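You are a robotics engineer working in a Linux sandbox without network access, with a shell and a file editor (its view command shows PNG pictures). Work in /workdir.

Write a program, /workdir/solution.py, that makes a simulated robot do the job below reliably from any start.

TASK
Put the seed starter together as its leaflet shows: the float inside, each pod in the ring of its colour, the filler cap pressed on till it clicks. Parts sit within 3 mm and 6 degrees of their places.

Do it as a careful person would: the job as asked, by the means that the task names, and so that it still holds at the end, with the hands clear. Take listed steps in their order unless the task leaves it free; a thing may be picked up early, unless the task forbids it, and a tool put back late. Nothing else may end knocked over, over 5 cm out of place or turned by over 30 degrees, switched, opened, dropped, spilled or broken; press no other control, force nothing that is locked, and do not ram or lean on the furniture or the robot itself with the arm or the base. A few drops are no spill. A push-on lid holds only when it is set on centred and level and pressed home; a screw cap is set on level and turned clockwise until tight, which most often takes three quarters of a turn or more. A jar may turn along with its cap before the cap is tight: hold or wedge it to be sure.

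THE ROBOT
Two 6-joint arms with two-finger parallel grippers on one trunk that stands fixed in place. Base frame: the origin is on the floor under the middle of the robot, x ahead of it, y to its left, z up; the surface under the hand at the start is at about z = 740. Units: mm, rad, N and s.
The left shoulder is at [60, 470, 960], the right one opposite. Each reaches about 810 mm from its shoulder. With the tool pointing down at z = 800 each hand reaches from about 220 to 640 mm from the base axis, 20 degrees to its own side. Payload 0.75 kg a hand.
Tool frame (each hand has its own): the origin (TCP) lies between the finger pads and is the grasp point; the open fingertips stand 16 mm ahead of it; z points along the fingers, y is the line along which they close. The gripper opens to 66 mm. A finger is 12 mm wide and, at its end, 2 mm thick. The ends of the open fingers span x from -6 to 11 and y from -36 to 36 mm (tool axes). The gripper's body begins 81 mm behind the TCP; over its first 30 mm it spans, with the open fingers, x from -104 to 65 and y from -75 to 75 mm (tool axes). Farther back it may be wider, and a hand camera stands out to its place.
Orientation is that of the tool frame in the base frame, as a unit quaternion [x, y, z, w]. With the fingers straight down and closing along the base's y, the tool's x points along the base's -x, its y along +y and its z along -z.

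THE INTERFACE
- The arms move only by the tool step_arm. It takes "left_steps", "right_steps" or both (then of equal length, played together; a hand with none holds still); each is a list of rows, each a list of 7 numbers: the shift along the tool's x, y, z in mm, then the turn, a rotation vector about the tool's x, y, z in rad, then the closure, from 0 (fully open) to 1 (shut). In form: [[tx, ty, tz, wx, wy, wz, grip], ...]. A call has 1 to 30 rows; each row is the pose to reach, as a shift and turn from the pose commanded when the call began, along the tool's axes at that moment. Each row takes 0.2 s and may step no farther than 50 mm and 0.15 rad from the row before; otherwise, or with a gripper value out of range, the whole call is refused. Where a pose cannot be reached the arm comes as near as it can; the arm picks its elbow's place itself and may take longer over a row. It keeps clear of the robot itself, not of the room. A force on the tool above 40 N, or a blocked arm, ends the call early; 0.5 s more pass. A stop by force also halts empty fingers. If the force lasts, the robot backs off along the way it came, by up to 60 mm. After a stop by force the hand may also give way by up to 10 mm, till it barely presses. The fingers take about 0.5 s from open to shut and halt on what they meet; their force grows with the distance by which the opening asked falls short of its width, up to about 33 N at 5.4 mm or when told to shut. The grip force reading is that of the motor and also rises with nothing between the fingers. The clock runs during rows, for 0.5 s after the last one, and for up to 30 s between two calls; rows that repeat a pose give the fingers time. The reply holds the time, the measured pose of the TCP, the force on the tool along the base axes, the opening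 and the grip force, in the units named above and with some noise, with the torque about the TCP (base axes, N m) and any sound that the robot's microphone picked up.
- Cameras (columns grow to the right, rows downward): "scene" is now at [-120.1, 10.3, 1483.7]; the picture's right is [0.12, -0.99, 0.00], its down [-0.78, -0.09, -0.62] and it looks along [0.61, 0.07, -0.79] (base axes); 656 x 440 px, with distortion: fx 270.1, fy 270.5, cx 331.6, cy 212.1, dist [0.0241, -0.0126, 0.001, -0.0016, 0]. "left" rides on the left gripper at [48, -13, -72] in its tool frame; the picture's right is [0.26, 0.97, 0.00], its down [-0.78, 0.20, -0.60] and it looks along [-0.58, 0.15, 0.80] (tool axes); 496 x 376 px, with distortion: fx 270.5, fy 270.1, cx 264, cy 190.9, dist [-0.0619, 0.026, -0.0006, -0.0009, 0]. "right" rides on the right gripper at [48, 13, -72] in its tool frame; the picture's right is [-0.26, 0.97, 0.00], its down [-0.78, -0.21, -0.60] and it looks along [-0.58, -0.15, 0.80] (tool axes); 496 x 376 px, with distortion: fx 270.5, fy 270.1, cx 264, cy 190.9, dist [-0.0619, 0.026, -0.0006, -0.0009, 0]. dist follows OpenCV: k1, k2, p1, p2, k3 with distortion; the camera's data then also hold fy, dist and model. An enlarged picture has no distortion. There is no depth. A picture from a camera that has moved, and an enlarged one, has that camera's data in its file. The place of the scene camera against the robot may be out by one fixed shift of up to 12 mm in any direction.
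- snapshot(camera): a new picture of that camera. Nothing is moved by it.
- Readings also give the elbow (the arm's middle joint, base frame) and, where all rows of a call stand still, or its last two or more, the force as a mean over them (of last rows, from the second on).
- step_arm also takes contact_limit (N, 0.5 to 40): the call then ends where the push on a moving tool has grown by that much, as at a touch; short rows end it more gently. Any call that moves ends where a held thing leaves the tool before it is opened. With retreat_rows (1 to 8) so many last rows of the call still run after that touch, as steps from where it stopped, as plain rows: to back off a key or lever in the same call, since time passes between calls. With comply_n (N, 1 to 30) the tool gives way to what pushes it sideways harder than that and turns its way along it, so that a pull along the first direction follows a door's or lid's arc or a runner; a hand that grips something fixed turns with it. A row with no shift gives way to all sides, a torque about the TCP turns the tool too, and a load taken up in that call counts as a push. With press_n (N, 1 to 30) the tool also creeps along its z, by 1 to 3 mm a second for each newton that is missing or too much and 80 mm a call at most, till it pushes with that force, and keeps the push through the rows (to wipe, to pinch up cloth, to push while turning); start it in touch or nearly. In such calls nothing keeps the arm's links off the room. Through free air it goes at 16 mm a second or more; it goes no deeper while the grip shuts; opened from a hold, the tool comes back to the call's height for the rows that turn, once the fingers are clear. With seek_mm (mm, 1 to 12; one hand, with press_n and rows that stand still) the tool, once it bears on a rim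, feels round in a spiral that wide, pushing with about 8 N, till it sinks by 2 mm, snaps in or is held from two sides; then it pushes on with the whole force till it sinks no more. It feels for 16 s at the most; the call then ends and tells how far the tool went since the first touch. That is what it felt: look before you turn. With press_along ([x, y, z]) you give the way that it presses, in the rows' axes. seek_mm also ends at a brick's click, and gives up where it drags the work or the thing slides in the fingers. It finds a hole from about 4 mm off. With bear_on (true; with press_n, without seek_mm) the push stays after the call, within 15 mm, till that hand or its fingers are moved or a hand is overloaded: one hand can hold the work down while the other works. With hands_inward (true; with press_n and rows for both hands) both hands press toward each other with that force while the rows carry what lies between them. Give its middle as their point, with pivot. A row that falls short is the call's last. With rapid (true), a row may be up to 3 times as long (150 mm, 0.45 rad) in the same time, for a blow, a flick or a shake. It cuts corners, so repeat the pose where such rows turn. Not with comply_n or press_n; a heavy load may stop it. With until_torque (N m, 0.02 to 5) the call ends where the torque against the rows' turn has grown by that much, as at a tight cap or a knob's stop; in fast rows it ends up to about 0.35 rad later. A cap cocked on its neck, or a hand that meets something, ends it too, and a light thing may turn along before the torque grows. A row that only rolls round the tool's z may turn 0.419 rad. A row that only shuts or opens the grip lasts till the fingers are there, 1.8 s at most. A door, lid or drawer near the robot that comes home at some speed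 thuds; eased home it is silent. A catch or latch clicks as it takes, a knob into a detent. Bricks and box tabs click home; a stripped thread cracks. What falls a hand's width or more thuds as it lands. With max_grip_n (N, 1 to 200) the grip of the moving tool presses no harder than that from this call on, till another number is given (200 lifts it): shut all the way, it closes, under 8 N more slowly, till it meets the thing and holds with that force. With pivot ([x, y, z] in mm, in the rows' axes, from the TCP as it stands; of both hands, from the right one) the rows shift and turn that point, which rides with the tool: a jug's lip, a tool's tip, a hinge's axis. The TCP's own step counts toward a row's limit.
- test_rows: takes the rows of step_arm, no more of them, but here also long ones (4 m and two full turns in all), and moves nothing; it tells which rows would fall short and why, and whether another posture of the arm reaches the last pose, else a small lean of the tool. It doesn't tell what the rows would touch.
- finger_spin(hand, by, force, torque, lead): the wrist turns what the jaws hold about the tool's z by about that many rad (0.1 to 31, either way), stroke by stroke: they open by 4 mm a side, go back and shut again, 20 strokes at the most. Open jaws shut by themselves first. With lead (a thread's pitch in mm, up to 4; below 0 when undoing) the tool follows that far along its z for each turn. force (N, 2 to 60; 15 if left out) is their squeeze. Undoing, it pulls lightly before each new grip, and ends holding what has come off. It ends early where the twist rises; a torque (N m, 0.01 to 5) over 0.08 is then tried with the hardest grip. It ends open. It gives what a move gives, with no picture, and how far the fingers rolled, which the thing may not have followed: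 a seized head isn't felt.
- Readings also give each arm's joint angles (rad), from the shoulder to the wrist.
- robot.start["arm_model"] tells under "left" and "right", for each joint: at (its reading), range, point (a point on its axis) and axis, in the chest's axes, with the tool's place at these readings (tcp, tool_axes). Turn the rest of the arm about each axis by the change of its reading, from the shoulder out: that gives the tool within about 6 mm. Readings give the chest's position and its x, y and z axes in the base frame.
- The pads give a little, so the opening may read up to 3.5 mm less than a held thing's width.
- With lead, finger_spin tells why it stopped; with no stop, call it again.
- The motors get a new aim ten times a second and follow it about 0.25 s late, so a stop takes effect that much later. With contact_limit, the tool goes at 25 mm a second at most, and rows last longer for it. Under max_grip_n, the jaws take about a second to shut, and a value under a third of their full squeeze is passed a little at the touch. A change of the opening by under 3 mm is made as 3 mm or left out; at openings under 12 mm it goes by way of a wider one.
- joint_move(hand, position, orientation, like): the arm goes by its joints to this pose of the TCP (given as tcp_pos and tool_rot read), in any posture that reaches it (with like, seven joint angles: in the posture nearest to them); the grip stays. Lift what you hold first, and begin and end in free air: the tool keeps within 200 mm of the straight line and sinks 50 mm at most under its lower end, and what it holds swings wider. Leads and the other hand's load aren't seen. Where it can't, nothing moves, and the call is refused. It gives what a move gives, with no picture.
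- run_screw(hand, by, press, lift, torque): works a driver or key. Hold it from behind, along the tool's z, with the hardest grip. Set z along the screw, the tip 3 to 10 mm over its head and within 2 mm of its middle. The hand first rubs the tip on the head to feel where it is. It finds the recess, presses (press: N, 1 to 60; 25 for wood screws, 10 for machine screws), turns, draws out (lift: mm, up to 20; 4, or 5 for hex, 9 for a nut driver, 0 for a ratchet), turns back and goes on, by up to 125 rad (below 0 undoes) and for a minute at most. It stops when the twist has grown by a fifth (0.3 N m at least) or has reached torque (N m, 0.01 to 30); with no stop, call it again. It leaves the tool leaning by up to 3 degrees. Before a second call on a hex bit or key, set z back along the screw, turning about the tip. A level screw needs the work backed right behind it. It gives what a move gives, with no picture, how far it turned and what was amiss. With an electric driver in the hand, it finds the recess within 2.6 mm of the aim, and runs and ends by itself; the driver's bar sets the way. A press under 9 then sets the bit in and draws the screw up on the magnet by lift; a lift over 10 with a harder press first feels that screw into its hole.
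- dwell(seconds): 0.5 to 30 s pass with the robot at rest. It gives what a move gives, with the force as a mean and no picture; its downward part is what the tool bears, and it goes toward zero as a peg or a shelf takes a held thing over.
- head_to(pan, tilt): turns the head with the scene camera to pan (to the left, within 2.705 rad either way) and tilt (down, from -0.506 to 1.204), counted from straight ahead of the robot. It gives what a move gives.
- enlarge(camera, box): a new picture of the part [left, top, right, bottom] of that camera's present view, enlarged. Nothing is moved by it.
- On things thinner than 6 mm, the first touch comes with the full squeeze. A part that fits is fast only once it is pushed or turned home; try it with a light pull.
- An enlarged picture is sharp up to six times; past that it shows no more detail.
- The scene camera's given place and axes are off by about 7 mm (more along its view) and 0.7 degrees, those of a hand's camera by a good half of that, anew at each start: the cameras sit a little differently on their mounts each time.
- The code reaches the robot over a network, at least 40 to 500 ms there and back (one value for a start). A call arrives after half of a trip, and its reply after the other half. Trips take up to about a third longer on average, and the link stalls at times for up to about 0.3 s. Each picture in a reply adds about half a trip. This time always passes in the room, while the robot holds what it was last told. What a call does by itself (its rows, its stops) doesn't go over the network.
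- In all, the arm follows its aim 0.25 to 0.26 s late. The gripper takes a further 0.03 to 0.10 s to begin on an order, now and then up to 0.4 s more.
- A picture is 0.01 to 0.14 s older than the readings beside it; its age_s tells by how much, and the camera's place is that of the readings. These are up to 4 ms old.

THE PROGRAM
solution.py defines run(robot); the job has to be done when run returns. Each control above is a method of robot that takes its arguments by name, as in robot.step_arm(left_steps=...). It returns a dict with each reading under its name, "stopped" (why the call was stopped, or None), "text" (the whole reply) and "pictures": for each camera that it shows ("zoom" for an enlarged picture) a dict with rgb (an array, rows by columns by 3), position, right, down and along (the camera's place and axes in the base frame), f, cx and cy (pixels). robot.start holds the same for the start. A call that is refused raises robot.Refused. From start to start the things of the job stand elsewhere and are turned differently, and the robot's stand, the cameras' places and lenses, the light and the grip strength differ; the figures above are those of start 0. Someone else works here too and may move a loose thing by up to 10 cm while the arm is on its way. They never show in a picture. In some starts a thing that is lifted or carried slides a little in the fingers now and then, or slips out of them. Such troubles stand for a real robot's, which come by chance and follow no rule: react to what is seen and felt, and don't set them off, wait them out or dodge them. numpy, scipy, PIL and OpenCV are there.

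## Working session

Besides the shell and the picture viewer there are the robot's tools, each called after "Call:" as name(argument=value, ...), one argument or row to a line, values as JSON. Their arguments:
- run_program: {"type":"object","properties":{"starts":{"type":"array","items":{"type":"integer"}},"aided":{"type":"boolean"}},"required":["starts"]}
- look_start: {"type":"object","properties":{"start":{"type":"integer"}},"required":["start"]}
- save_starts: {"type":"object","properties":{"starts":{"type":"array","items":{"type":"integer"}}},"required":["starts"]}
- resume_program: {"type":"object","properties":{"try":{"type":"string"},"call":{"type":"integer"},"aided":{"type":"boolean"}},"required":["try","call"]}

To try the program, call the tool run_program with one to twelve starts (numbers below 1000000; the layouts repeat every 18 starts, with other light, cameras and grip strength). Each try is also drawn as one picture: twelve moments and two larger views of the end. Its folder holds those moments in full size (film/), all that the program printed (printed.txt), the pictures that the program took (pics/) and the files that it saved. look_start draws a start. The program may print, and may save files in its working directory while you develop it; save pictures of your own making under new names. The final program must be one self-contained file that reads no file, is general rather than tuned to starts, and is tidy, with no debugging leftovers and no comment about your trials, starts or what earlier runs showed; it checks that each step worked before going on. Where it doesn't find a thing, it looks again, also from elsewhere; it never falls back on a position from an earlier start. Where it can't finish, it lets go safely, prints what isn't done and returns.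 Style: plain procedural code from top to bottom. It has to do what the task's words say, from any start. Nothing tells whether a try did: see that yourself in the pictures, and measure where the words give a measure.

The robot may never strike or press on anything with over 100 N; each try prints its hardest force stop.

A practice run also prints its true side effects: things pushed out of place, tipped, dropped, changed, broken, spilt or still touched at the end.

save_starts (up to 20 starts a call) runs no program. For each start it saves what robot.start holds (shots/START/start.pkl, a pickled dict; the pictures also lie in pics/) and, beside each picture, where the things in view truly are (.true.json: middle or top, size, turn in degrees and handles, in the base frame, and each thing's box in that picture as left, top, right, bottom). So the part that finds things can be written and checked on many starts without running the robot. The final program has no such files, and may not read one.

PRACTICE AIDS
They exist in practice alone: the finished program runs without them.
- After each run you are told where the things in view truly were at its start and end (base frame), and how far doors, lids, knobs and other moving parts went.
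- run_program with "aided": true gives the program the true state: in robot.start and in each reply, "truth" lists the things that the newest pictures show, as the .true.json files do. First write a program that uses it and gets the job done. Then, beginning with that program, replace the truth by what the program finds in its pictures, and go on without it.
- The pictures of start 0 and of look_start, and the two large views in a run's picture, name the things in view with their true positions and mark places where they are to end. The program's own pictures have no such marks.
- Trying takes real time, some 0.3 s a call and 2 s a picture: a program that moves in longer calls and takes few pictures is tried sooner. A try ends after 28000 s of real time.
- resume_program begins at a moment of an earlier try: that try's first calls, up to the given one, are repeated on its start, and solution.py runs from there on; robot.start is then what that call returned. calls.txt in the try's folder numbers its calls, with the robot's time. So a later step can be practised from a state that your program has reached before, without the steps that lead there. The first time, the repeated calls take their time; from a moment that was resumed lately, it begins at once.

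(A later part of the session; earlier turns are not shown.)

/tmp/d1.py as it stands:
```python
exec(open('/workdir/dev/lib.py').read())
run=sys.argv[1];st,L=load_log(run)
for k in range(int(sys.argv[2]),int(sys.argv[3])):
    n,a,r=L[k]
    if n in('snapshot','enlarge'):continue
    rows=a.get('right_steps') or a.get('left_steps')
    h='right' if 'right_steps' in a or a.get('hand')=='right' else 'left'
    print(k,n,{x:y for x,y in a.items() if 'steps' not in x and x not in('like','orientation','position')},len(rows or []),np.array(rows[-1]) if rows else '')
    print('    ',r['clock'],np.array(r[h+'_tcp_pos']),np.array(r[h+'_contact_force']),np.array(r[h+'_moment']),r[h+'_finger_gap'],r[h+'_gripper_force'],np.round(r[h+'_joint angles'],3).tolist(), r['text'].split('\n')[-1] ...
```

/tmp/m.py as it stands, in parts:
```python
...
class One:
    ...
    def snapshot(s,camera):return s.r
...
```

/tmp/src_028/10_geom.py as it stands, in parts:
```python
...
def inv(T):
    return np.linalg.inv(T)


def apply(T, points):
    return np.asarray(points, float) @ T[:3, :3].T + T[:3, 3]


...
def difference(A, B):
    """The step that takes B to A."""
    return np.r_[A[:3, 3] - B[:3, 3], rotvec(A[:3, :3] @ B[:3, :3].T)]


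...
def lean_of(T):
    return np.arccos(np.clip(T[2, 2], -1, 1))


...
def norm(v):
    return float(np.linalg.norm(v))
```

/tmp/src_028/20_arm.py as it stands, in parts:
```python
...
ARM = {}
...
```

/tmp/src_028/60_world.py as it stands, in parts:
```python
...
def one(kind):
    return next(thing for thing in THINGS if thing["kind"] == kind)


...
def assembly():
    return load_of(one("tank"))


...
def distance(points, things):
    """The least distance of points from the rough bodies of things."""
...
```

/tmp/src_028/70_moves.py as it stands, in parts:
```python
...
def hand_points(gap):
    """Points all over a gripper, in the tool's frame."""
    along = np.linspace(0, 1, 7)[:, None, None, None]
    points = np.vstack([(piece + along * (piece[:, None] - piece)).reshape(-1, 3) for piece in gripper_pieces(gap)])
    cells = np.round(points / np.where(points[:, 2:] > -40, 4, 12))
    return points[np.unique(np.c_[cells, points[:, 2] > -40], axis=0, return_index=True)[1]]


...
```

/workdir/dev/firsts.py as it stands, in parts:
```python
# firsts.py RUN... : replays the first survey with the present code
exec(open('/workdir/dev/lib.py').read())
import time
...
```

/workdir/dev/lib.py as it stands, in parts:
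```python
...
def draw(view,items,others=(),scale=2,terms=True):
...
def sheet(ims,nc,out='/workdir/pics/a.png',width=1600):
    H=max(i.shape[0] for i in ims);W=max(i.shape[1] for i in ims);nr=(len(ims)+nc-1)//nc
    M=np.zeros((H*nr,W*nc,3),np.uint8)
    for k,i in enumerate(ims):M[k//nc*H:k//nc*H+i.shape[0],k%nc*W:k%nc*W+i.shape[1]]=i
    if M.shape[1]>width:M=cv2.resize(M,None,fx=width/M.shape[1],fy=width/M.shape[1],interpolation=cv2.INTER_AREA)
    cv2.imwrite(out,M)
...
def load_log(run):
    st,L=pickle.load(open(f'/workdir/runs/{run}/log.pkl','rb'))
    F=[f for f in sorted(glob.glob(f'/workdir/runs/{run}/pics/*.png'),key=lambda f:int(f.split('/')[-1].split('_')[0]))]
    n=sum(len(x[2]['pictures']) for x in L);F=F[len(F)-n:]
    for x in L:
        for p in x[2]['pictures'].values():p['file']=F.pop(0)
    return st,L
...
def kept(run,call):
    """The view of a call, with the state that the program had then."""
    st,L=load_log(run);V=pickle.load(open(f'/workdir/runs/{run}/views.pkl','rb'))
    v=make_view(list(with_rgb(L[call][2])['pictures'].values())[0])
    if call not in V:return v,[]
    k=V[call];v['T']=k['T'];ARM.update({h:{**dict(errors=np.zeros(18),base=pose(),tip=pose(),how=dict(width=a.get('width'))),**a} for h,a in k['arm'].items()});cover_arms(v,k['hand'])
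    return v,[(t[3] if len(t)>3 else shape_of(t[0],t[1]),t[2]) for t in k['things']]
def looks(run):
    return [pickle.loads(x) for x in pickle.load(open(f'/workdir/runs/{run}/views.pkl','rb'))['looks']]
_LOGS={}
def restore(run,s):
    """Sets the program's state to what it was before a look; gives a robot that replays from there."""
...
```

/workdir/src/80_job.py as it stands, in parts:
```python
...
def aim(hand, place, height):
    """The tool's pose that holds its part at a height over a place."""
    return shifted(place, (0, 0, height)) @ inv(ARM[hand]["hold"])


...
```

```bash
cd /workdir; cat > /tmp/d2.py <<'EOF'
exec(open('/workdir/dev/lib.py').read())
ims=[]
for a in sys.argv[1:]:
    run,c=a.split(':')
    v,items=kept(run,int(c));im=draw(dict(v,cover=None),[],scale=2)
    im=cv2.resize(im,(800,int(800*im.shape[0]/im.shape[1])),interpolation=cv2.INTER_AREA)
    cv2.putText(im,a,(5,25),0,0.8,(0,255,255),2);ims.append(im)
sheet(ims,2,width=1600)
EOF
python3 /tmp/d2.py 028_start66:370 028_start66:371 028_start69:582 028_start69:583 028_start70:352 028_start70:353
```

```text
(no output)
```

View /workdir/pics/a.png

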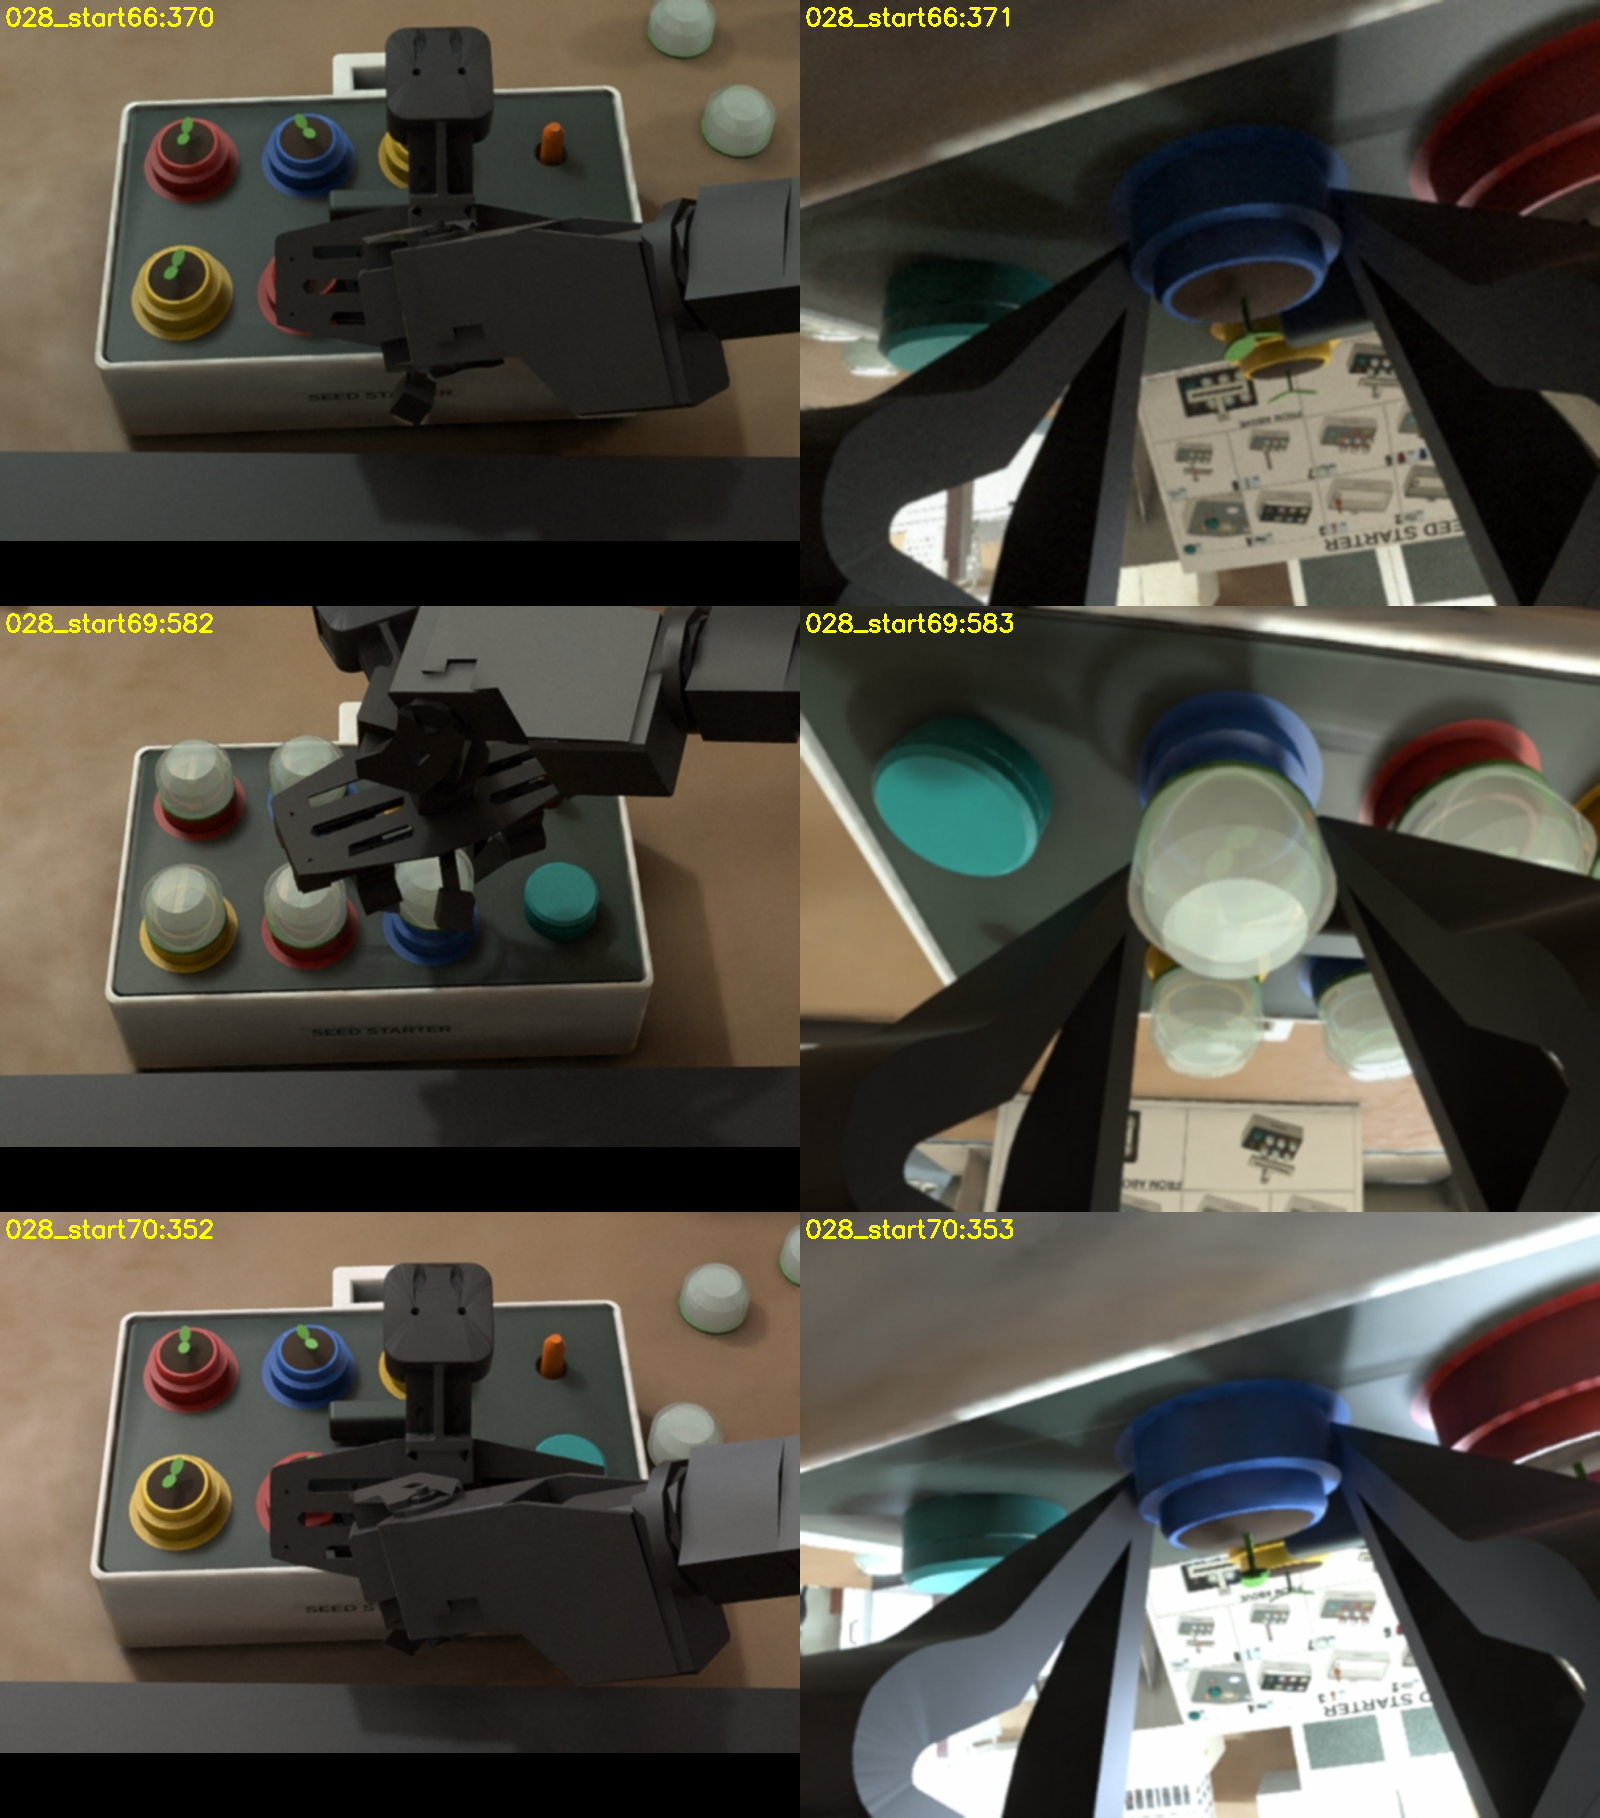

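```bash
cd /workdir; cat > /tmp/c6.py <<'EOF'
exec(open('/workdir/dev/lib.py').read())
import os
rows=[]
for run in sorted(os.path.basename(d) for p in sys.argv[1:] for d in glob.glob(f'/workdir/runs/{p}*')):
    try:L=looks(run)
    except Exception as e:continue
    O=[s for s in L if s['name']=='observe']
    groups=[]
    for s in O:
        if groups and groups[-1][-1]['args']==s['args'] and s['call']-groups[-1][-1]['call']<16:groups[-1].append(s)
        else:groups.append([s])
    for g,nxt in zip(groups,groups[1:]):
        s=[s for s in g if s['arm'][s['hand']]['held'] is not None]
        if not s:continue
        s=s[-1]
        if s['things'][s['args'][0]]['kind'] not in('pod','dome'):continue
        _LOGS[run]=type('R',(),dict(L=None))()
        r,hand,(thing,base)=restore(run,s)
        b,spot=ARM[hand]['goal'];T=aim(hand,b['T']@spot,0);D=one('deck')['T']
        rel=inv(D)@T
        w=ARM[hand]['how']['width']
        nb=[t for t in assembly() if t['kind'] in('pod','dome','cap') and t is not base]
        c=[distance(apply(T,hand_points(gp)),nb) for gp in (w,w+16)]
        t0=g[0]['things'][0]['T'];t1=nxt[0]['things'][0]['T']
        d=difference(t1,t0)
        jolt=norm(d[:2])+100*abs(d[5])
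        ring=(inv(D)@b['T']@spot)[:2,3]
        rows.append((jolt,run,s['call'],thing['kind'],hand,ring.round(),round(np.degrees(np.arctan2(rel[1,1],rel[0,1]))),round(np.degrees(np.pi-lean_of(T))),np.round(c,1),T,ARM[hand]['q']))
pickle.dump(rows,open('/tmp/c6.pkl','wb'))
rows.sort(key=lambda r:-r[0])
print(len(rows))
for r in rows[:24]:print('%.1f'%r[0],*r[1:-2])
EOF
python3 /tmp/c6.py 024 025 028
```

```text
441
8.2 028_start70 398 pod right [-42. -29.] 150 7 [23.7 23.5]
6.9 024_start50 399 pod right [-42. -29.] 90 38 [13.   6.6]
6.3 024_start52 398 pod right [-42. -29.] 90 39 [15.6  8.1]
6.3 025_start57 354 pod right [ 42. -29.] 90 35 [15.2  7.6]
5.9 028_start58 562 dome right [-42. -30.] 120 12 [16.  11.6]
5.7 028_start70 352 pod right [-42. -29.] 90 40 [14.9  7.5]
5.7 025_start61 402 dome right [ 42. 103.] 151 29 [20.8 19.3]
5.6 025_start61 541 dome right [ 43. -28.] 119 17 [20.4 16.3]
5.4 025_start57 386 pod right [-42. -29.] 90 40 [15.5  8. ]
5.0 024_start27 361 pod right [-42. -29.] 90 39 [15.7  8.3]
4.8 024_start43 389 pod right [ 42. -29.] 90 30 [15.4  7.8]
4.3 025_start41 341 pod right [-42. -29.] 90 40 [15.6  8.2]
4.2 028_start66 427 pod left [42. 37.] -10 15 [29.8 25.1]
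3.7 028_start58 254 pod right [42. 37.] 150 25 [27.  25.8]
3.6 028_start66 370 pod right [-42. -29.] 90 34 [15.1  7.7]
3.5 024_start52 281 pod right [42. 37.] 150 25 [27.1 25.8]
3.4 024_start49 224 pod right [-42. 103.] 130 30 [42.3 38.6]
3.4 024_start51 892 pod right [ 42. -29.] 90 30 [14.7  7.2]
3.3 028_start71 364 pod right [-42. -29.] 90 39 [15.9  8.3]
3.3 028_start66 497 dome right [ 42. 103.] 150 30 [19.3 17.8]
3.1 025_start51 356 pod right [-42. -29.] 90 40 [15.3  7.9]
3.0 024_start27 237 pod right [-42. 103.] 130 34 [41.5 37.9]
3.0 025_start59 247 pod right [-42. 103.] 130 29 [44.4 41. ]
2.9 024_start51 924 pod right [-42. -29.] 90 39 [14.5  7.4]
```

```bash
cd /workdir; cat > /tmp/c7.py <<'EOF'
exec(open('/workdir/dev/lib.py').read())
rows=pickle.load(open('/tmp/c6.pkl','rb'))
from collections import defaultdict
G=defaultdict(list)
for r in rows:
    G[(r[3],int(round(r[5][0]/42)*42),int(round((r[5][1]-37)/66)*66+37),int(round(r[6]%180/15)*15))].append(r)
for k in sorted(G):
    j=np.array([r[0] for r in G[k]])
    if len(j)>2:print(k,len(j),'med %.1f'%np.median(j),'>2.8:',(j>2.8).sum(),'lean',np.median([r[7] for r in G[k]]),'clear',np.median([r[8] for r in G[k]],axis=0))
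EOF
python3 /tmp/c7.py; for a in "024_start50 399" "024_start52 398" "025_start57 354" "025_start57 386" "028_start58 562" "024_start27 361"; do set -- $a; echo == $a; python3 /tmp/d1.py $1 $(($2-2)) $(($2+9)) | grep -v "^ *$" | cut -c1-150 | paste - - | cut -c1-200 | awk '{$1=$1};1' | sed 's/\[[^]]*\] *$//' ; grep -a "^\[\($(seq -s '\|' $2 $(($2+16)))\) .*assembly" runs/$1/notes.txt | cut -c1-100; done
```

```text
('dome', -42, -29, 105) 8 med 0.1 >2.8: 0 lean 12.0 clear [15.3   9.25]
('dome', -42, -29, 120) 5 med 0.1 >2.8: 1 lean 13.0 clear [16.  11.5]
('dome', -42, -29, 135) 4 med 0.1 >2.8: 0 lean 11.0 clear [22.45 20.3 ]
('dome', -42, -29, 150) 10 med 0.2 >2.8: 0 lean 8.5 clear [28.3  26.85]
('dome', -42, -29, 165) 9 med 0.1 >2.8: 0 lean 9.0 clear [31.5 25.6]
('dome', -42, 37, 135) 30 med 0.1 >2.8: 0 lean 21.0 clear [21.45 20.8 ]
('dome', -42, 37, 150) 4 med 0.2 >2.8: 0 lean 22.0 clear [24.55 24.5 ]
('dome', -42, 103, 165) 35 med 0.2 >2.8: 0 lean 30.0 clear [23.9 25.4]
('dome', 42, -29, 120) 34 med 0.1 >2.8: 1 lean 19.0 clear [19.35 14.6 ]
('dome', 42, 37, 150) 34 med 0.2 >2.8: 0 lean 25.0 clear [22.65 21.55]
('dome', 42, 103, 150) 36 med 0.2 >2.8: 2 lean 30.0 clear [20.35 19.15]
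('pod', -42, -29, 90) 32 med 1.9 >2.8: 10 lean 40.0 clear [15.5  8. ]
('pod', -42, -29, 105) 3 med 0.3 >2.8: 0 lean 40.0 clear [16.2  9.4]
('pod', -42, 37, 120) 17 med 0.8 >2.8: 0 lean 30.0 clear [19.3 14.3]
('pod', -42, 37, 135) 19 med 0.4 >2.8: 0 lean 30.0 clear [22.7 18.2]
('pod', -42, 103, 135) 47 med 1.1 >2.8: 3 lean 30.0 clear [42.3 38.7]
('pod', 42, -29, 45) 12 med 0.4 >2.8: 0 lean 30.0 clear [24.05 21.25]
('pod', 42, -29, 90) 21 med 0.3 >2.8: 3 lean 30.0 clear [14.8  7.2]
('pod', 42, 37, 150) 36 med 0.4 >2.8: 2 lean 25.0 clear [27.6 26.4]
('pod', 42, 103, 150) 36 med 0.4 >2.8: 0 lean 35.0 clear [91.1 91.1]
== 024_start50 399
398 step_arm {} 18 [ 0.84 1.55 -1.29 0.01 0.02 0. 1. ] 570.1 [269.1 -16.3 841.1] [ -2.5 -12.5 11. ] [ 0.21 -0.2 0. ] 43.2 12.3 
401 step_arm {} 18 [ 0.37 1.46 -0.91 0. 0.01 -0. 1. ] 576.0 [269.6 -15.2 841.2] [ -2.9 -12.6 11.5] [ 0.24 -0.21 0.01] 43.0 12.6 
402 step_arm {} 2 [-4.03 1.49 -2.84 -0. 0. 0.02 1. ] 577.2 [269.7 -15.2 841.2] [-3. -7.9 9.2] [ 0.21 -0.13 0.03] 43.0 12.4 
403 step_arm {'max_grip_n': 200} 1 [ 0. 0. 0. -0. -0. -0. 0.11] 578.4 [266. -11.4 841.5] [-4.9 -5.8 14.4] [ 0.46 -1.31 0.4 ] 58.8 0.0 [1.307, 0.976, 0.0, 0.834, -0.415, 1.749, 2.
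404 step_arm {} 5 [ -0.77 -0.59 -66.66 -0.03 0. 0. 0.11] 580.2 [246.3 17.3 890. ] [-2.8 -9. 0.9] [0.12 0.03 0.04] 59.0 0.0 
407 step_arm {} 28 [-509.95 -173.06 154.09 -0.38 0.38 -0.78 0.11] 588.2 [ 464.7 -470.5 1047.2] [6.8 0.7 3.2] [-0.05 0.11 0. ] 59.0 0.0 [-0.003, 0.086, 0.0, 1.51, 0.003, 1.447, -0.00
[400 570s] assembly [0.1 1.4 0.0 -0.0 -0.0 -0.2] 0.59 0.76 1.37 False
[406 580s] assembly [1.3 3.1 0.0 -0.0 -0.0 -0.2] 0.53 0.90 1.72 True
[414 588s] assembly [1.3 0.3 -0.0 0.0 0.0 -0.6] 0.67 0.90 1.36 True
== 024_start52 398
396 step_arm {} 5 [11.14 0.08 9.59 0. -0. -0.01 1. ] 578.1 [266.5 -4.6 877.9] [-0.3 0.8 2.5] [-0.16 -0.02 -0.15] 42.8 11.9 
397 step_arm {} 7 [29.86 -6.82 32.01 0.02 0.03 0.01 1. ] 580.4 [267.6 -7.3 839.1] [-0.8 1. 6.7] [-0.25 -0.06 -0.19] 42.8 12.0 
400 step_arm {} 2 [-1.28 0.56 -1.37 -0. -0. 0. 1. ] 583.4 [267.6 -7.3 839.1] [0.3 1.2 5.5] [-0.13 -0.05 -0.02] 42.8 11.8 
401 step_arm {'max_grip_n': 200} 1 [0. 0. 0. 0. 0. 0. 0.11] 584.7 [262.6 -5.2 839.2] [1. 2.8 9.3] [-0.37 0.34 -0.08] 58.7 0.0 
402 step_arm {} 5 [-10.36 8.5 -76.88 -0.04 -0.01 0.01 0.11] 586.6 [225.4 -8.8 887.3] [ 0.6 1.8 -4.5] [ 0.15 -0.05 0.13] 58.8 0.0 
405 step_arm {} 21 [-307.26 -455.06 -25.13 0.12 0.53 -0.01 0.11] 593.5 [ 466.8 -470.2 1050.6] [ 1. 0. -3.2] [-0.04 -0.18 -0.01] 58.8 0.1 [0.002, 0.093, 0.0, 1.492, -0.007, 1.459, 0
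[399 580s] assembly [-0.1 -0.8 0.1 0.0 -0.0 -0.1] 0.78 0.84 1.06 False
[404 587s] assembly [2.7 3.9 -0.1 -0.0 0.0 -1.8] 0.24 0.72 4.10 True
== 025_start57 354
352 step_arm {} 5 [ 6.09 -0.99 14.06 0.01 0. 0.01 1. ] 402.0 [352.1 -9.2 878.5] [1.2 1.6 2.3] [-0.08 0.08 -0.12] 42.9 13.7 
353 step_arm {} 7 [30.05 -0.88 32.78 0.01 0.03 0.01 1. ] 404.1 [351.7 -9.5 842.1] [ 0.1 -1.5 8.9] [-0.22 0.03 -0.12] 42.9 13.3 
356 step_arm {} 2 [-0.65 0.25 -0.8 -0. -0. 0. 1. ] 406.6 [351.7 -9.4 842. ] [0.5 1.3 8.5] [-0.25 0.05 -0.12] 42.9 13.4 
357 step_arm {'max_grip_n': 200} 1 [ 0. -0. 0. -0. -0. -0. 0.11] 408.4 [351.6 -10. 842.3] [-0.4 -2.7 0.1] [ 0.02 -0.06 0.09] 58.7 0.0 [1.189, 0.653, 0.0, 1.454, -0.696, 0.887, 1.
358 step_arm {} 6 [-12.97 1.97 -74.04 -0.02 -0.02 0. 0.11] 410.2 [318.9 -11.9 891.2] [ 3.2 7.5 -2.8] [ 0.08 -0.04 0.08] 58.7 0.1 
361 step_arm {} 19 [-187.91 -464.94 -70.41 0.05 0.46 0.04 0.11] 415.9 [ 463.6 -471.1 1046.4] [7. 0.8 0.3] [-0.1 -0.12 -0.01] 58.7 0.1 
[360 410s] assembly [-2.0 -4.2 0.0 0.0 0.0 1.0] 0.28 0.77 3.18 True
== 025_start57 386
384 step_arm {} 5 [10.07 0.74 10.24 -0. -0. -0. 1. ] 440.0 [262.2 -16.4 878.6] [1.3 1.8 2.5] [-0.09 0.02 -0.11] 42.9 13.8 
385 step_arm {} 7 [30.32 -4.36 31.61 0.01 0.03 0.02 1. ] 442.0 [260. -18.4 841.7] [-1.4 -0.9 9.3] [-0.24 0.08 -0.1 ] 42.6 12.4 
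388 step_arm {} 2 [-2.51 0.31 -2.59 -0. -0. 0. 1. ] 444.2 [260. -18.4 841.6] [-0.6 -2.1 6.7] [-0.14 -0.02 0. ] 42.2 12.3 
389 step_arm {'max_grip_n': 200} 1 [-0. -0. -0. 0. 0. 0. 0.12] 445.4 [259.2 -18. 842.1] [ 0.4 -0.4 0.4] [0.13 0.01 0.1 ] 58.4 0.0 
390 step_arm {} 6 [-10.9 8.42 -76.24 -0.03 -0.01 0.01 0.12] 447.2 [221.8 -20. 888.7] [ 0.1 0. -4.6] [ 0.08 -0.04 0.13] 58.4 0.1 
393 step_arm {} 21 [-285.68 -459.92 -14.22 0.09 0.53 0.04 0.12] 452.8 [ 467.6 -469.2 1049.7] [ 2.9 0.9 -2.6] [-0.1 -0.02 0. ] 58.4 0.0 [0.005, 0.093, 0.0, 1.494, -0.005, 1.454, 0
[387 442s] assembly [-1.7 -1.6 -0.0 -0.0 -0.0 0.7] 0.30 0.72 2.52 True
== 028_start58 562
560 step_arm {} 5 [ 2.91 1.4 13.01 0.01 -0. -0. 1. ] 746.9 [284.8 -7.4 860.9] [-0.8 0.5 5.9] [-0.08 0.15 -0.05] 42.0 7.6 
561 step_arm {} 2 [ 0.87 1.65 1.71 -0.01 0.01 0.01 1. ] 748.0 [284.9 -8.2 859.7] [-1.2 -6.7 6.5] [ 0.12 -0.07 0.07] 42.0 8.4 
564 step_arm {} 2 [-0.81 0.06 -1.93 -0. -0. 0. 1. ] 751.1 [284.9 -8.2 859.6] [-2.9 -7.5 4.8] [ 0.17 -0.06 -0.01] 42.0 8.2 
565 step_arm {'max_grip_n': 200} 1 [ 0. -0. 0. 0. -0. 0. 0.12] 752.3 [284.2 -8.6 856.5] [-1.8 -4.1 0.6] [ 0.04 -0.07 0.05] 58.0 0.0 [1.189, 0.567, 0.0, 1.454, -0.22, 0.979, 0.6
566 step_arm {} 5 [ -8.54 -2.51 -75.16 -0.02 -0.02 0.01 0.12] 754.1 [273.8 -13.9 914.6] [ 0.1 1.4 -3.4] [ 0.13 -0.07 0.04] 58.0 0.1 
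569 step_arm {} 18 [ 91.57 -489.46 -126.41 0.06 0.15 0.64 0.12] 759.8 [ 468.5 -470.1 1050.3] [6.8 0.1 1.4] [-0.07 -0.09 0.01] 58.0 0.0 [-0.003, 0.099, 0.0, 1.484, 0.007, 1.461, -0.0
[563 748s] assembly [1.7 -3.4 -0.0 -0.0 0.0 1.3] 0.38 0.69 2.03 True
== 024_start27 361
359 step_arm {} 5 [12.26 1.4 8.52 -0.01 -0. -0.01 1. ] 455.6 [274. 2.5 879. ] [0.6 1. 2.7] [-0.15 0.04 -0.17] 43.0 11.7 
360 step_arm {} 7 [31.24 -3.95 32.1 0.01 0.03 0.02 1. ] 457.6 [274.8 1. 843.1] [1.2 0.4 9.4] [-0.23 -0.03 -0.23] 42.6 12.6 
363 step_arm {} 2 [-3.29 1.99 -2.86 -0.01 -0. 0.01 1. ] 459.6 [274.8 1.1 843.1] [-0.4 1.5 7.4] [-0.3 -0.13 -0.16] 42.6 12.2 
364 step_arm {'max_grip_n': 200} 1 [ 0. 0. 0. -0. 0. -0. 0.11] 460.6 [271.7 3. 843.4] [-3.2 -0.9 7.9] [-0.45 0.04 -0.23] 58.6 0.0 [1.395, 0.627, 0.0, 1.559, -0.876, 0.956, 1.
365 step_arm {} 5 [-14.38 4.15 -76. -0.03 -0.01 0.01 0.11] 462.3 [235. 0.8 892.1] [-0.5 7. -3. ] [0.11 0.01 0.15] 58.6 0.1 
368 step_arm {} 21 [-263.66 -484.16 -4.66 0.07 0.58 0.06 0.11] 468.3 [ 468.2 -471. 1049.1] [ 1.3 0.3 -4.2] [-0.07 -0.17 -0.02] 58.6 0.1 [0.002, 0.101, 0.0, 1.485, -0.007, 1.463, 0
[367 462s] assembly [0.8 -1.4 -0.0 -0.0 -0.0 0.3] 0.62 0.60 0.99 False
[375 468s] assembly [-3.5 -0.4 0.0 0.0 -0.0 0.8] 0.42 0.78 1.90 True
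```

```bash
cd /workdir; grep -a "plan\|SETBACK\|found\|fallen\|attitude\|shut\|lost" runs/028_start73/notes.txt | awk -F'[][ ]' '$2>330 && $2<440' | cut -c1-170 | head -30; echo; grep -a "left the tool" -B3 runs/028_start{58,67,74}/notes.txt | grep -a "shut\|!!" | cut -c1-130; grep -a "fallen?\|found" runs/028_start{58,67,74}/notes.txt | awk -F'[][ ]' '$2>30' | cut -c1-170
```

```text
[333 423s] plan yellow pod [660.5 -239.0 746.6] [356.3 -12.1 776.4] 5.45 right 0 30.00
[342 438s] shut yellow pod 42.50 12.90
[366 464s] plan blue pod [650.3 -374.5 747.3] [272.1 -16.2 776.5] 2.59 right 0 35.00
[373 478s] shut blue pod 42.50 13.50
[375 480s] SETBACK the right arm was stopped: stopped in row 4 (right hand): the held thing left the tool; the commanded pose is now the measured one
[384 486s] fallen? None
[384 486s] found blue pod [649.1 -373.2 748.7] [-0.0 -0.0 1.0] -3.50 0.77 36 0.16 False
[384 486s] plan blue pod [649.1 -373.2 748.7] [272.0 -16.2 776.5] 2.76 right 0 40.00
[391 503s] shut blue pod 42.90 13.40
[394 509s] SETBACK the right arm was stopped: stopped in row 8 (right hand): the held thing left the tool; the commanded pose is now the measured one
[403 515s] fallen? ([751.9 -297.2 754.9] 0.97 39 1.00)
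[403 515s] found blue pod [751.9 -297.2 754.9] [0.9 -0.4 0.2] -20.97 0.97 39 0.65 True
[404 515s] attitude blue pod [753.0 -297.9 754.0] [0.9 -0.4 0.2] 0.91 108
[404 515s] SETBACK no pod can be taken to its place
[410 515s] fallen? ([774.2 -304.8 736.9] 0.63 36 1.00)
[410 515s] found blue pod [774.2 -304.8 736.9] [-0.1 0.0 1.0] -5.75 0.63 36 0.42 True
[411 515s] attitude blue pod [756.5 -299.1 750.7] [0.9 -0.4 0.2] 0.94 107
[411 515s] SETBACK no pod can be taken to its place
[417 515s] fallen? ([763.8 -302.0 739.5] 0.53 31 1.00)
[417 515s] found blue pod [763.8 -302.0 739.5] [-0.0 -0.0 1.0] -8.59 0.53 31 0.35 True
[418 515s] attitude blue pod [751.1 -297.0 755.8] [0.9 -0.4 0.2] 0.88 111
[418 515s] SETBACK no pod can be taken to its place
[424 515s] fallen? ([771.6 -303.8 739.5] 0.60 35 1.00)
[424 515s] found blue pod [771.6 -303.8 739.5] [-0.2 0.0 1.0] -9.34 0.60 35 0.41 True
[425 515s] attitude blue pod [733.8 -291.4 771.3] [0.9 -0.4 0.1] 0.88 108
[425 515s] SETBACK no pod can be taken to its place
[431 515s] fallen? ([771.7 -303.7 739.2] 0.60 34 1.00)
[431 515s] found blue pod [771.7 -303.7 739.2] [-0.2 0.0 1.0] -9.21 0.60 34 0.40 True
[432 515s] attitude blue pod [734.6 -291.7 770.6] [0.9 -0.4 0.1] 0.87 108
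[432 515s] SETBACK no pod can be taken to its place

runs/028_start58/notes.txt-[164 229s] shut red pod 43.20 14.30
runs/028_start58/notes.txt:[166 231s] !! step_arm stopped in row 4 (right hand): the held thing left the tool; the commanded pose 
runs/028_start67/notes.txt-[446 599s] shut dome 41.20 8.10
runs/028_start67/notes.txt:[448 602s] !! step_arm stopped in row 4 (right hand): the held thing left the tool; the commanded pose 
runs/028_start74/notes.txt-[264 302s] shut red pod 43.30 12.90
runs/028_start74/notes.txt:[267 305s] !! step_arm stopped in row 1 (right hand): the held thing left the tool; the commanded pose 
runs/028_start74/notes.txt-[487 549s] shut dome 41.70 7.00
runs/028_start74/notes.txt:[489 552s] !! step_arm stopped in row 4 (right hand): the held thing left the tool; the commanded pose 
runs/028_start58/notes.txt:[175 238s] found red pod [590.5 -228.1 747.3] [0.0 -0.0 1.0] -0.94 0.90 46 0.59 False
runs/028_start67/notes.txt:[457 609s] found dome [387.1 -218.2 740.0] [0.0 -0.0 1.0] 0.00 1.00 36 0.64 False
runs/028_start74/notes.txt:[276 310s] found red pod [675.5 -257.3 748.5] [-0.0 0.0 1.0] -0.08 0.90 45 0.26 False
runs/028_start74/notes.txt:[498 558s] found dome [438.1 -176.2 740.0] [0.0 -0.0 1.0] 0.00 0.97 38 0.45 False
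```

```bash
cd /workdir; sed -n 372,375p runs/028_start66/calls.txt | cut -c1-200; cat > /tmp/x1.py <<'EOF'
import numpy as np
from scipy.spatial.transform import Rotation
def run(robot):
    def show(r,t):print(t,r['right_tcp_pos'],r['right_contact_force'],r['right_moment'],r['right_finger_gap'],r['stopped'])
    r=robot.start;show(r,'start')
    R=Rotation.from_quat(r['right_tool_rot']).as_matrix()
    if UP:
        r=robot.step_arm(right_steps=[[*map(float,R.T@[0,0,UP]),0,0,0,1]]*3);show(r,'up')
    for gap in (46,49.5,53,56.5,60,63.5):
        r=robot.step_arm(right_steps=[[0,0,0,0,0,0,1-gap/66]],max_grip_n=200);show(r,gap)
    robot.snapshot(camera='right')
EOF
(cat /tmp/x1.py; echo UP=0) > solution.py
```

```text
372 417.6 s snapshot
373 419.0 s step_arm
374 420.2 s step_arm
375 421.0 s joint_move
```

Call:
resume_program(
  try="028_start66",
  call=373,
)

```text
start 66: the program ran to its end; ended at 426 s after 7 calls; force stops 0; side effects: ss deck is still touched; picture: runs/029_start66/film.png
truly, at the start (base frame, mm): seed starter tank middle [577.0, 22.0, 782.0], turned -86.0 degrees; level float middle [533.0, -360.0, 790.0], turned -59.0 degrees; grow deck middle [389.0, 352.0, 754.0], turned -91.0 degrees; red seed pod middle [668.0, -276.0, 785.0], turned -87.0 degrees; pod dome middle [421.0, -112.0, 755.0], turned -78.0 degrees; blue seed pod middle [604.0, -348.0, 785.0], turned -87.0 degrees; pod dome middle [332.0, -205.0, 755.0], turned -66.0 degrees; yellow seed pod middle [664.0, -208.0, 785.0], turned -87.0 degrees; pod dome middle [455.0, -312.0, 755.0], turned -96.0 degrees; yellow seed pod middle [600.0, -280.0, 785.0], turned -87.0 degrees; pod dome middle [517.0, -183.0, 755.0], turned -59.0 degrees; red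 seed pod middle [596.0, -212.0, 785.0], turned -87.0 degrees; pod dome middle [437.0, -209.0, 755.0], turned -74.0 degrees; blue seed pod middle [672.0, -344.0, 785.0], turned -87.0 degrees; pod dome middle [523.0, -288.0, 755.0], turned -73.0 degrees; lamp post middle [661.0, -409.0, 847.0], turned -87.0 degrees
truly, at the end (base frame, mm): seed starter tank middle [336.0, 22.0, 782.0], turned -87.0 degrees; level float middle [361.0, -77.0, 798.0], turned -32.0 degrees; grow deck middle [317.0, 20.0, 831.0], turned -87.0 degrees; red seed pod middle [273.0, 55.0, 816.0], turned -27.0 degrees; pod dome middle [382.0, -263.0, 755.0], turned -158.0 degrees; blue seed pod middle [357.0, 59.0, 816.0], turned 1.0 degrees; yellow seed pod middle [360.0, -7.0, 816.0], turned -82.0 degrees; pod dome middle [455.0, -312.0, 755.0], turned -96.0 degrees; yellow seed pod middle [270.0, 121.0, 816.0], turned -50.0 degrees; pod dome middle [517.0, -183.0, 755.0], turned -59.0 degrees; red seed pod middle [354.0, 125.0, 816.0], turned -102.0 degrees; pod dome middle [437.0, -209.0, 755.0], turned -74.0 degrees; blue seed pod middle [277.0, -11.0, 816.0], turned -70.0 degrees; pod dome middle [523.0, -288.0, 755.0], turned -73.0 degrees; lamp post middle [662.0, -409.0, 847.0], turned -87.0 degrees; grow lamp middle [710.0, 359.0, 753.0], turned -85.0 degrees
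start [285.0, -28.6, 840.4] [0.1, 1.5, 8.9] [-0.27, 0.0, -0.11] 42.6 None
46 [281.2, -25.5, 839.9] [1.5, 2.1, 10.1] [-0.33, 0.21, -0.07] 46.0 None
49.5 [281.0, -25.4, 839.8] [-0.5, -1.5, 7.0] [-0.02, 0.04, 0.06] 49.4 None
53 [280.4, -25.3, 839.8] [-0.8, -1.5, 6.8] [-0.01, -0.05, 0.12] 53.0 None
56.5 [280.2, -25.0, 839.8] [-0.5, -0.6, 6.8] [-0.08, -0.06, 0.06] 55.5 None
60 [280.0, -24.6, 839.7] [-0.7, -1.3, 6.6] [-0.05, -0.12, 0.1] 59.9 None
63.5 [279.7, -24.3, 839.7] [0.6, -0.2, 5.9] [-0.14, -0.04, 0.06] 63.4 None
```

```bash
cd /workdir; python3 - <<'EOF'
exec(open('/workdir/dev/lib.py').read())
st,L=load_log('028_start69')
rows=np.round(L[584][1]['right_steps'],4).tolist()
open('/workdir/solution.py','w').write('''import numpy as np
def run(robot):
    def show(r,t):print(t,r['right_tcp_pos'],r['right_contact_force'],r['right_finger_gap'],r['right_gripper_force'],(r['stopped'] or '')[:90])
    show(robot.start,'start')
    last=np.array(%r)
    for k in range(8):
        r=robot.step_arm(right_steps=[[*map(float,last[:6]/7),1.0]]);show(r,k)
        if r['stopped']:break
'''%rows[-1])
print(rows)
EOF
```

```text
[[-0.837, -0.2275, 0.6776, 0.0015, -0.0043, -0.0018, 1.0], [-0.3621, -0.242, 3.8279, 0.0027, -0.007, -0.0008, 1.0], [0.2542, -0.1851, 7.39, 0.004, -0.01, -0.0, 1.0], [0.7973, -0.1355, 10.5286, 0.0051, -0.0127, 0.0007, 1.0], [1.1205, -0.1061, 12.3966, 0.0058, -0.0143, 0.0012, 1.0]]
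```

Call:
resume_program(
  try="028_start69",
  call=584,
)

```text
start 69: the program ran to its end; ended at 657 s after 8 calls; force stops 0; side effects: ss dome3 is still touched; picture: runs/030_start69/film.png
truly, at the start (base frame, mm): seed starter tank middle [530.0, 15.0, 782.0], turned -89.0 degrees; level float middle [506.0, -431.0, 790.0], turned -71.0 degrees; grow deck middle [359.0, 337.0, 754.0], turned -74.0 degrees; red seed pod middle [671.0, -299.0, 785.0], turned -88.0 degrees; pod dome middle [454.0, -194.0, 755.0], turned -100.0 degrees; blue seed pod middle [606.0, -370.0, 785.0], turned -88.0 degrees; pod dome middle [388.0, -217.0, 755.0], turned -76.0 degrees; yellow seed pod middle [669.0, -232.0, 785.0], turned -88.0 degrees; pod dome middle [393.0, -298.0, 755.0], turned -117.0 degrees; yellow seed pod middle [603.0, -302.0, 785.0], turned -88.0 degrees; pod dome middle [520.0, -177.0, 755.0], turned -80.0 degrees; red seed pod middle [601.0, -234.0, 785.0], turned -88.0 degrees; pod dome middle [517.0, -269.0, 755.0], turned -99.0 degrees; blue seed pod middle [674.0, -367.0, 785.0], turned -88.0 degrees; pod dome middle [520.0, -347.0, 755.0], turned -122.0 degrees; lamp post middle [662.0, -432.0, 847.0], turned -88.0 degrees
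truly, at the end (base frame, mm): seed starter tank middle [327.0, 14.0, 782.0], turned -89.0 degrees; grow deck middle [309.0, 14.0, 831.0], turned -89.0 degrees; red seed pod middle [267.0, 50.0, 815.0], turned -26.0 degrees; pod dome middle [266.0, 51.0, 851.0], turned -146.0 degrees; blue seed pod middle [351.0, 52.0, 815.0], turned -58.0 degrees; pod dome middle [264.0, 116.0, 851.0], turned -123.0 degrees; yellow seed pod middle [352.0, -15.0, 815.0], turned -83.0 degrees; pod dome middle [349.0, 117.0, 851.0], turned -141.0 degrees; yellow seed pod middle [265.0, 116.0, 815.0], turned -38.0 degrees; pod dome middle [268.0, -15.0, 852.0], turned -87.0 degrees; red seed pod middle [349.0, 118.0, 815.0], turned -23.0 degrees; pod dome middle [352.0, -14.0, 851.0], turned -27.0 degrees; blue seed pod middle [268.0, -16.0, 816.0], turned -47.0 degrees; pod dome middle [351.0, 53.0, 851.0], turned -141.0 degrees; lamp post middle [662.0, -432.0, 847.0], turned -88.0 degrees; grow lamp middle [697.0, 369.0, 753.0], turned -111.0 degrees
start [268.4, -18.0, 871.2] [0.8, -0.5, 2.2] 41.7 7.7 
0 [268.3, -18.0, 869.1] [0.0, 0.7, 2.1] 41.7 8.1 
1 [268.2, -18.1, 867.9] [0.9, 0.6, 2.5] 41.7 7.6 
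2 [268.5, -18.4, 865.7] [-0.1, 0.8, 2.6] 41.7 7.4 
3 [268.7, -18.0, 863.2] [-0.3, 0.7, 2.9] 41.7 8.0 
4 [268.4, -17.9, 860.9] [0.2, -0.6, 2.6] 41.7 7.5 
5 [268.2, -17.6, 858.1] [1.6, 1.0, 4.1] 41.7 7.7 
6 [268.6, -17.1, 857.9] [0.7, 1.6, 3.8] 41.7 7.6 
7 [268.7, -16.8, 857.7] [1.0, 1.4, 6.3] 41.7 8.4
```

```bash
cd /workdir; python3 - <<'EOF'
exec(open('/workdir/dev/lib.py').read())
st,L=load_log('028_start69')
rows=L[584][1]['right_steps']
open('/workdir/solution.py','w').write('''import numpy as np
def run(robot):
    def show(r,t):print(t,r['right_tcp_pos'],r['right_contact_force'],r['right_finger_gap'],r['right_gripper_force'],(r['stopped'] or '')[:90])
    rows=np.array(%r)
    back=-rows[-1]*[1,1,1,1,1,1,-1]
    for k in range(14):
        r=robot.step_arm(right_steps=rows.tolist());show(r,k)
        if r['stopped']:break
        r=robot.step_arm(right_steps=[(back*[s,s,s,s,s,s,1]).tolist() for s in (0.5,1)])
'''%rows)
EOF
```

```text
(no output)
```

Call:
resume_program(
  try="028_start69",
  call=584,
)

```text
start 69: the program ran to its end; ended at 653 s after 1 calls; force stops 0; side effects: ss dome3 is still touched; ss pod5 is still touched; picture: runs/031_start69/film.png
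truly, at the start (base frame, mm): seed starter tank middle [530.0, 15.0, 782.0], turned -89.0 degrees; level float middle [506.0, -431.0, 790.0], turned -71.0 degrees; grow deck middle [359.0, 337.0, 754.0], turned -74.0 degrees; red seed pod middle [671.0, -299.0, 785.0], turned -88.0 degrees; pod dome middle [454.0, -194.0, 755.0], turned -100.0 degrees; blue seed pod middle [606.0, -370.0, 785.0], turned -88.0 degrees; pod dome middle [388.0, -217.0, 755.0], turned -76.0 degrees; yellow seed pod middle [669.0, -232.0, 785.0], turned -88.0 degrees; pod dome middle [393.0, -298.0, 755.0], turned -117.0 degrees; yellow seed pod middle [603.0, -302.0, 785.0], turned -88.0 degrees; pod dome middle [520.0, -177.0, 755.0], turned -80.0 degrees; red seed pod middle [601.0, -234.0, 785.0], turned -88.0 degrees; pod dome middle [517.0, -269.0, 755.0], turned -99.0 degrees; blue seed pod middle [674.0, -367.0, 785.0], turned -88.0 degrees; pod dome middle [520.0, -347.0, 755.0], turned -122.0 degrees; lamp post middle [662.0, -432.0, 847.0], turned -88.0 degrees
truly, at the end (base frame, mm): seed starter tank middle [329.0, 13.0, 782.0], turned -88.0 degrees; grow deck middle [310.0, 12.0, 831.0], turned -88.0 degrees; red seed pod middle [267.0, 48.0, 816.0], turned -26.0 degrees; pod dome middle [267.0, 49.0, 852.0], turned -146.0 degrees; blue seed pod middle [351.0, 50.0, 816.0], turned -54.0 degrees; pod dome middle [264.0, 114.0, 851.0], turned -123.0 degrees; yellow seed pod middle [353.0, -16.0, 815.0], turned -83.0 degrees; pod dome middle [349.0, 116.0, 851.0], turned -141.0 degrees; yellow seed pod middle [265.0, 114.0, 815.0], turned -38.0 degrees; red seed pod middle [349.0, 116.0, 815.0], turned -22.0 degrees; pod dome middle [353.0, -15.0, 851.0], turned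 -27.0 degrees; blue seed pod middle [270.0, -18.0, 816.0], turned -45.0 degrees; pod dome middle [352.0, 51.0, 852.0], turned -143.0 degrees; lamp post middle [662.0, -432.0, 847.0], turned -88.0 degrees; grow lamp middle [697.0, 369.0, 753.0], turned -111.0 degrees; filler cap middle [277.0, -89.0, 832.0], turned -31.0 degrees
0 [268.4, -16.8, 858.4] [-0.6, -0.9, 0.0] 25.2 0.2 stopped in row 5 (right hand): the held thing left the tool; the commanded pose is now the
```

```bash
cd /workdir; python3 - <<'EOF'
exec(open('/workdir/dev/lib.py').read())
st,L=load_log('028_start69')
rows=L[584][1]['right_steps']
open('/tmp/x2.py','w').write('''import numpy as np
def run(robot):
    def show(r,t):print(t,r['right_tcp_pos'],r['right_contact_force'],r['right_finger_gap'],(r['stopped'] or '')[:60])
    rows0=np.array(%r)
    rng=np.random.default_rng(1)
    for k in range(30):
        rows=rows0.copy()
        rows[:,:2]+=np.linspace(0.3,1,5)[:,None]*rng.uniform(-0.8,0.8,2)
        rows=VARY(rows)
        back=-rows[-1]*[1,1,1,1,1,1,-1]
        r=robot.step_arm(right_steps=rows.tolist())
        if k%%5==0 or r['stopped']:show(r,k)
        if r['stopped']:break
        r=robot.step_arm(right_steps=[(back*[s,s,s,s,s,s,1]).tolist() for s in (0.5,1)])
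        if r['stopped']:show(r,'up');break
'''%rows)
EOF
(cat /tmp/x2.py; echo "VARY=lambda r:r") > solution.py
```

```text
(no output)
```

Call:
resume_program(
  try="028_start69",
  call=584,
)

```text
start 69: the program ran to its end; ended at 727 s after 60 calls; force stops 0; side effects: ss dome3 is still touched; picture: runs/032_start69/film.png
truly, at the start (base frame, mm): seed starter tank middle [530.0, 15.0, 782.0], turned -89.0 degrees; level float middle [506.0, -431.0, 790.0], turned -71.0 degrees; grow deck middle [359.0, 337.0, 754.0], turned -74.0 degrees; red seed pod middle [671.0, -299.0, 785.0], turned -88.0 degrees; pod dome middle [454.0, -194.0, 755.0], turned -100.0 degrees; blue seed pod middle [606.0, -370.0, 785.0], turned -88.0 degrees; pod dome middle [388.0, -217.0, 755.0], turned -76.0 degrees; yellow seed pod middle [669.0, -232.0, 785.0], turned -88.0 degrees; pod dome middle [393.0, -298.0, 755.0], turned -117.0 degrees; yellow seed pod middle [603.0, -302.0, 785.0], turned -88.0 degrees; pod dome middle [520.0, -177.0, 755.0], turned -80.0 degrees; red seed pod middle [601.0, -234.0, 785.0], turned -88.0 degrees; pod dome middle [517.0, -269.0, 755.0], turned -99.0 degrees; blue seed pod middle [674.0, -367.0, 785.0], turned -88.0 degrees; pod dome middle [520.0, -347.0, 755.0], turned -122.0 degrees; lamp post middle [662.0, -432.0, 847.0], turned -88.0 degrees
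truly, at the end (base frame, mm): seed starter tank middle [327.0, 13.0, 782.0], turned -89.0 degrees; grow deck middle [307.0, 12.0, 831.0], turned -89.0 degrees; red seed pod middle [265.0, 48.0, 815.0], turned -26.0 degrees; pod dome middle [264.0, 49.0, 851.0], turned -147.0 degrees; blue seed pod middle [349.0, 50.0, 816.0], turned -58.0 degrees; pod dome middle [262.0, 114.0, 851.0], turned -123.0 degrees; yellow seed pod middle [350.0, -17.0, 815.0], turned -83.0 degrees; pod dome middle [347.0, 116.0, 851.0], turned -141.0 degrees; yellow seed pod middle [263.0, 114.0, 815.0], turned -38.0 degrees; pod dome middle [263.0, -19.0, 853.0], turned -83.0 degrees; red seed pod middle [347.0, 116.0, 815.0], turned -23.0 degrees; pod dome middle [350.0, -16.0, 851.0], turned -27.0 degrees; blue seed pod middle [265.0, -18.0, 816.0], turned -54.0 degrees; pod dome middle [349.0, 51.0, 852.0], turned -141.0 degrees; lamp post middle [662.0, -432.0, 847.0], turned -88.0 degrees; grow lamp middle [697.0, 369.0, 753.0], turned -111.0 degrees
0 [268.8, -17.1, 858.4] [0.5, 0.5, 2.6] 41.7 
5 [266.9, -17.0, 856.7] [0.9, 1.6, 3.1] 41.2 
10 [266.8, -18.0, 856.2] [1.2, 3.0, 5.5] 41.2 
15 [266.8, -17.7, 856.4] [0.5, 1.2, 1.0] 41.2 
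20 [265.4, -17.1, 856.6] [1.3, -1.1, 1.7] 41.2 
25 [264.5, -18.2, 855.8] [1.5, 0.3, 2.2] 41.2
```

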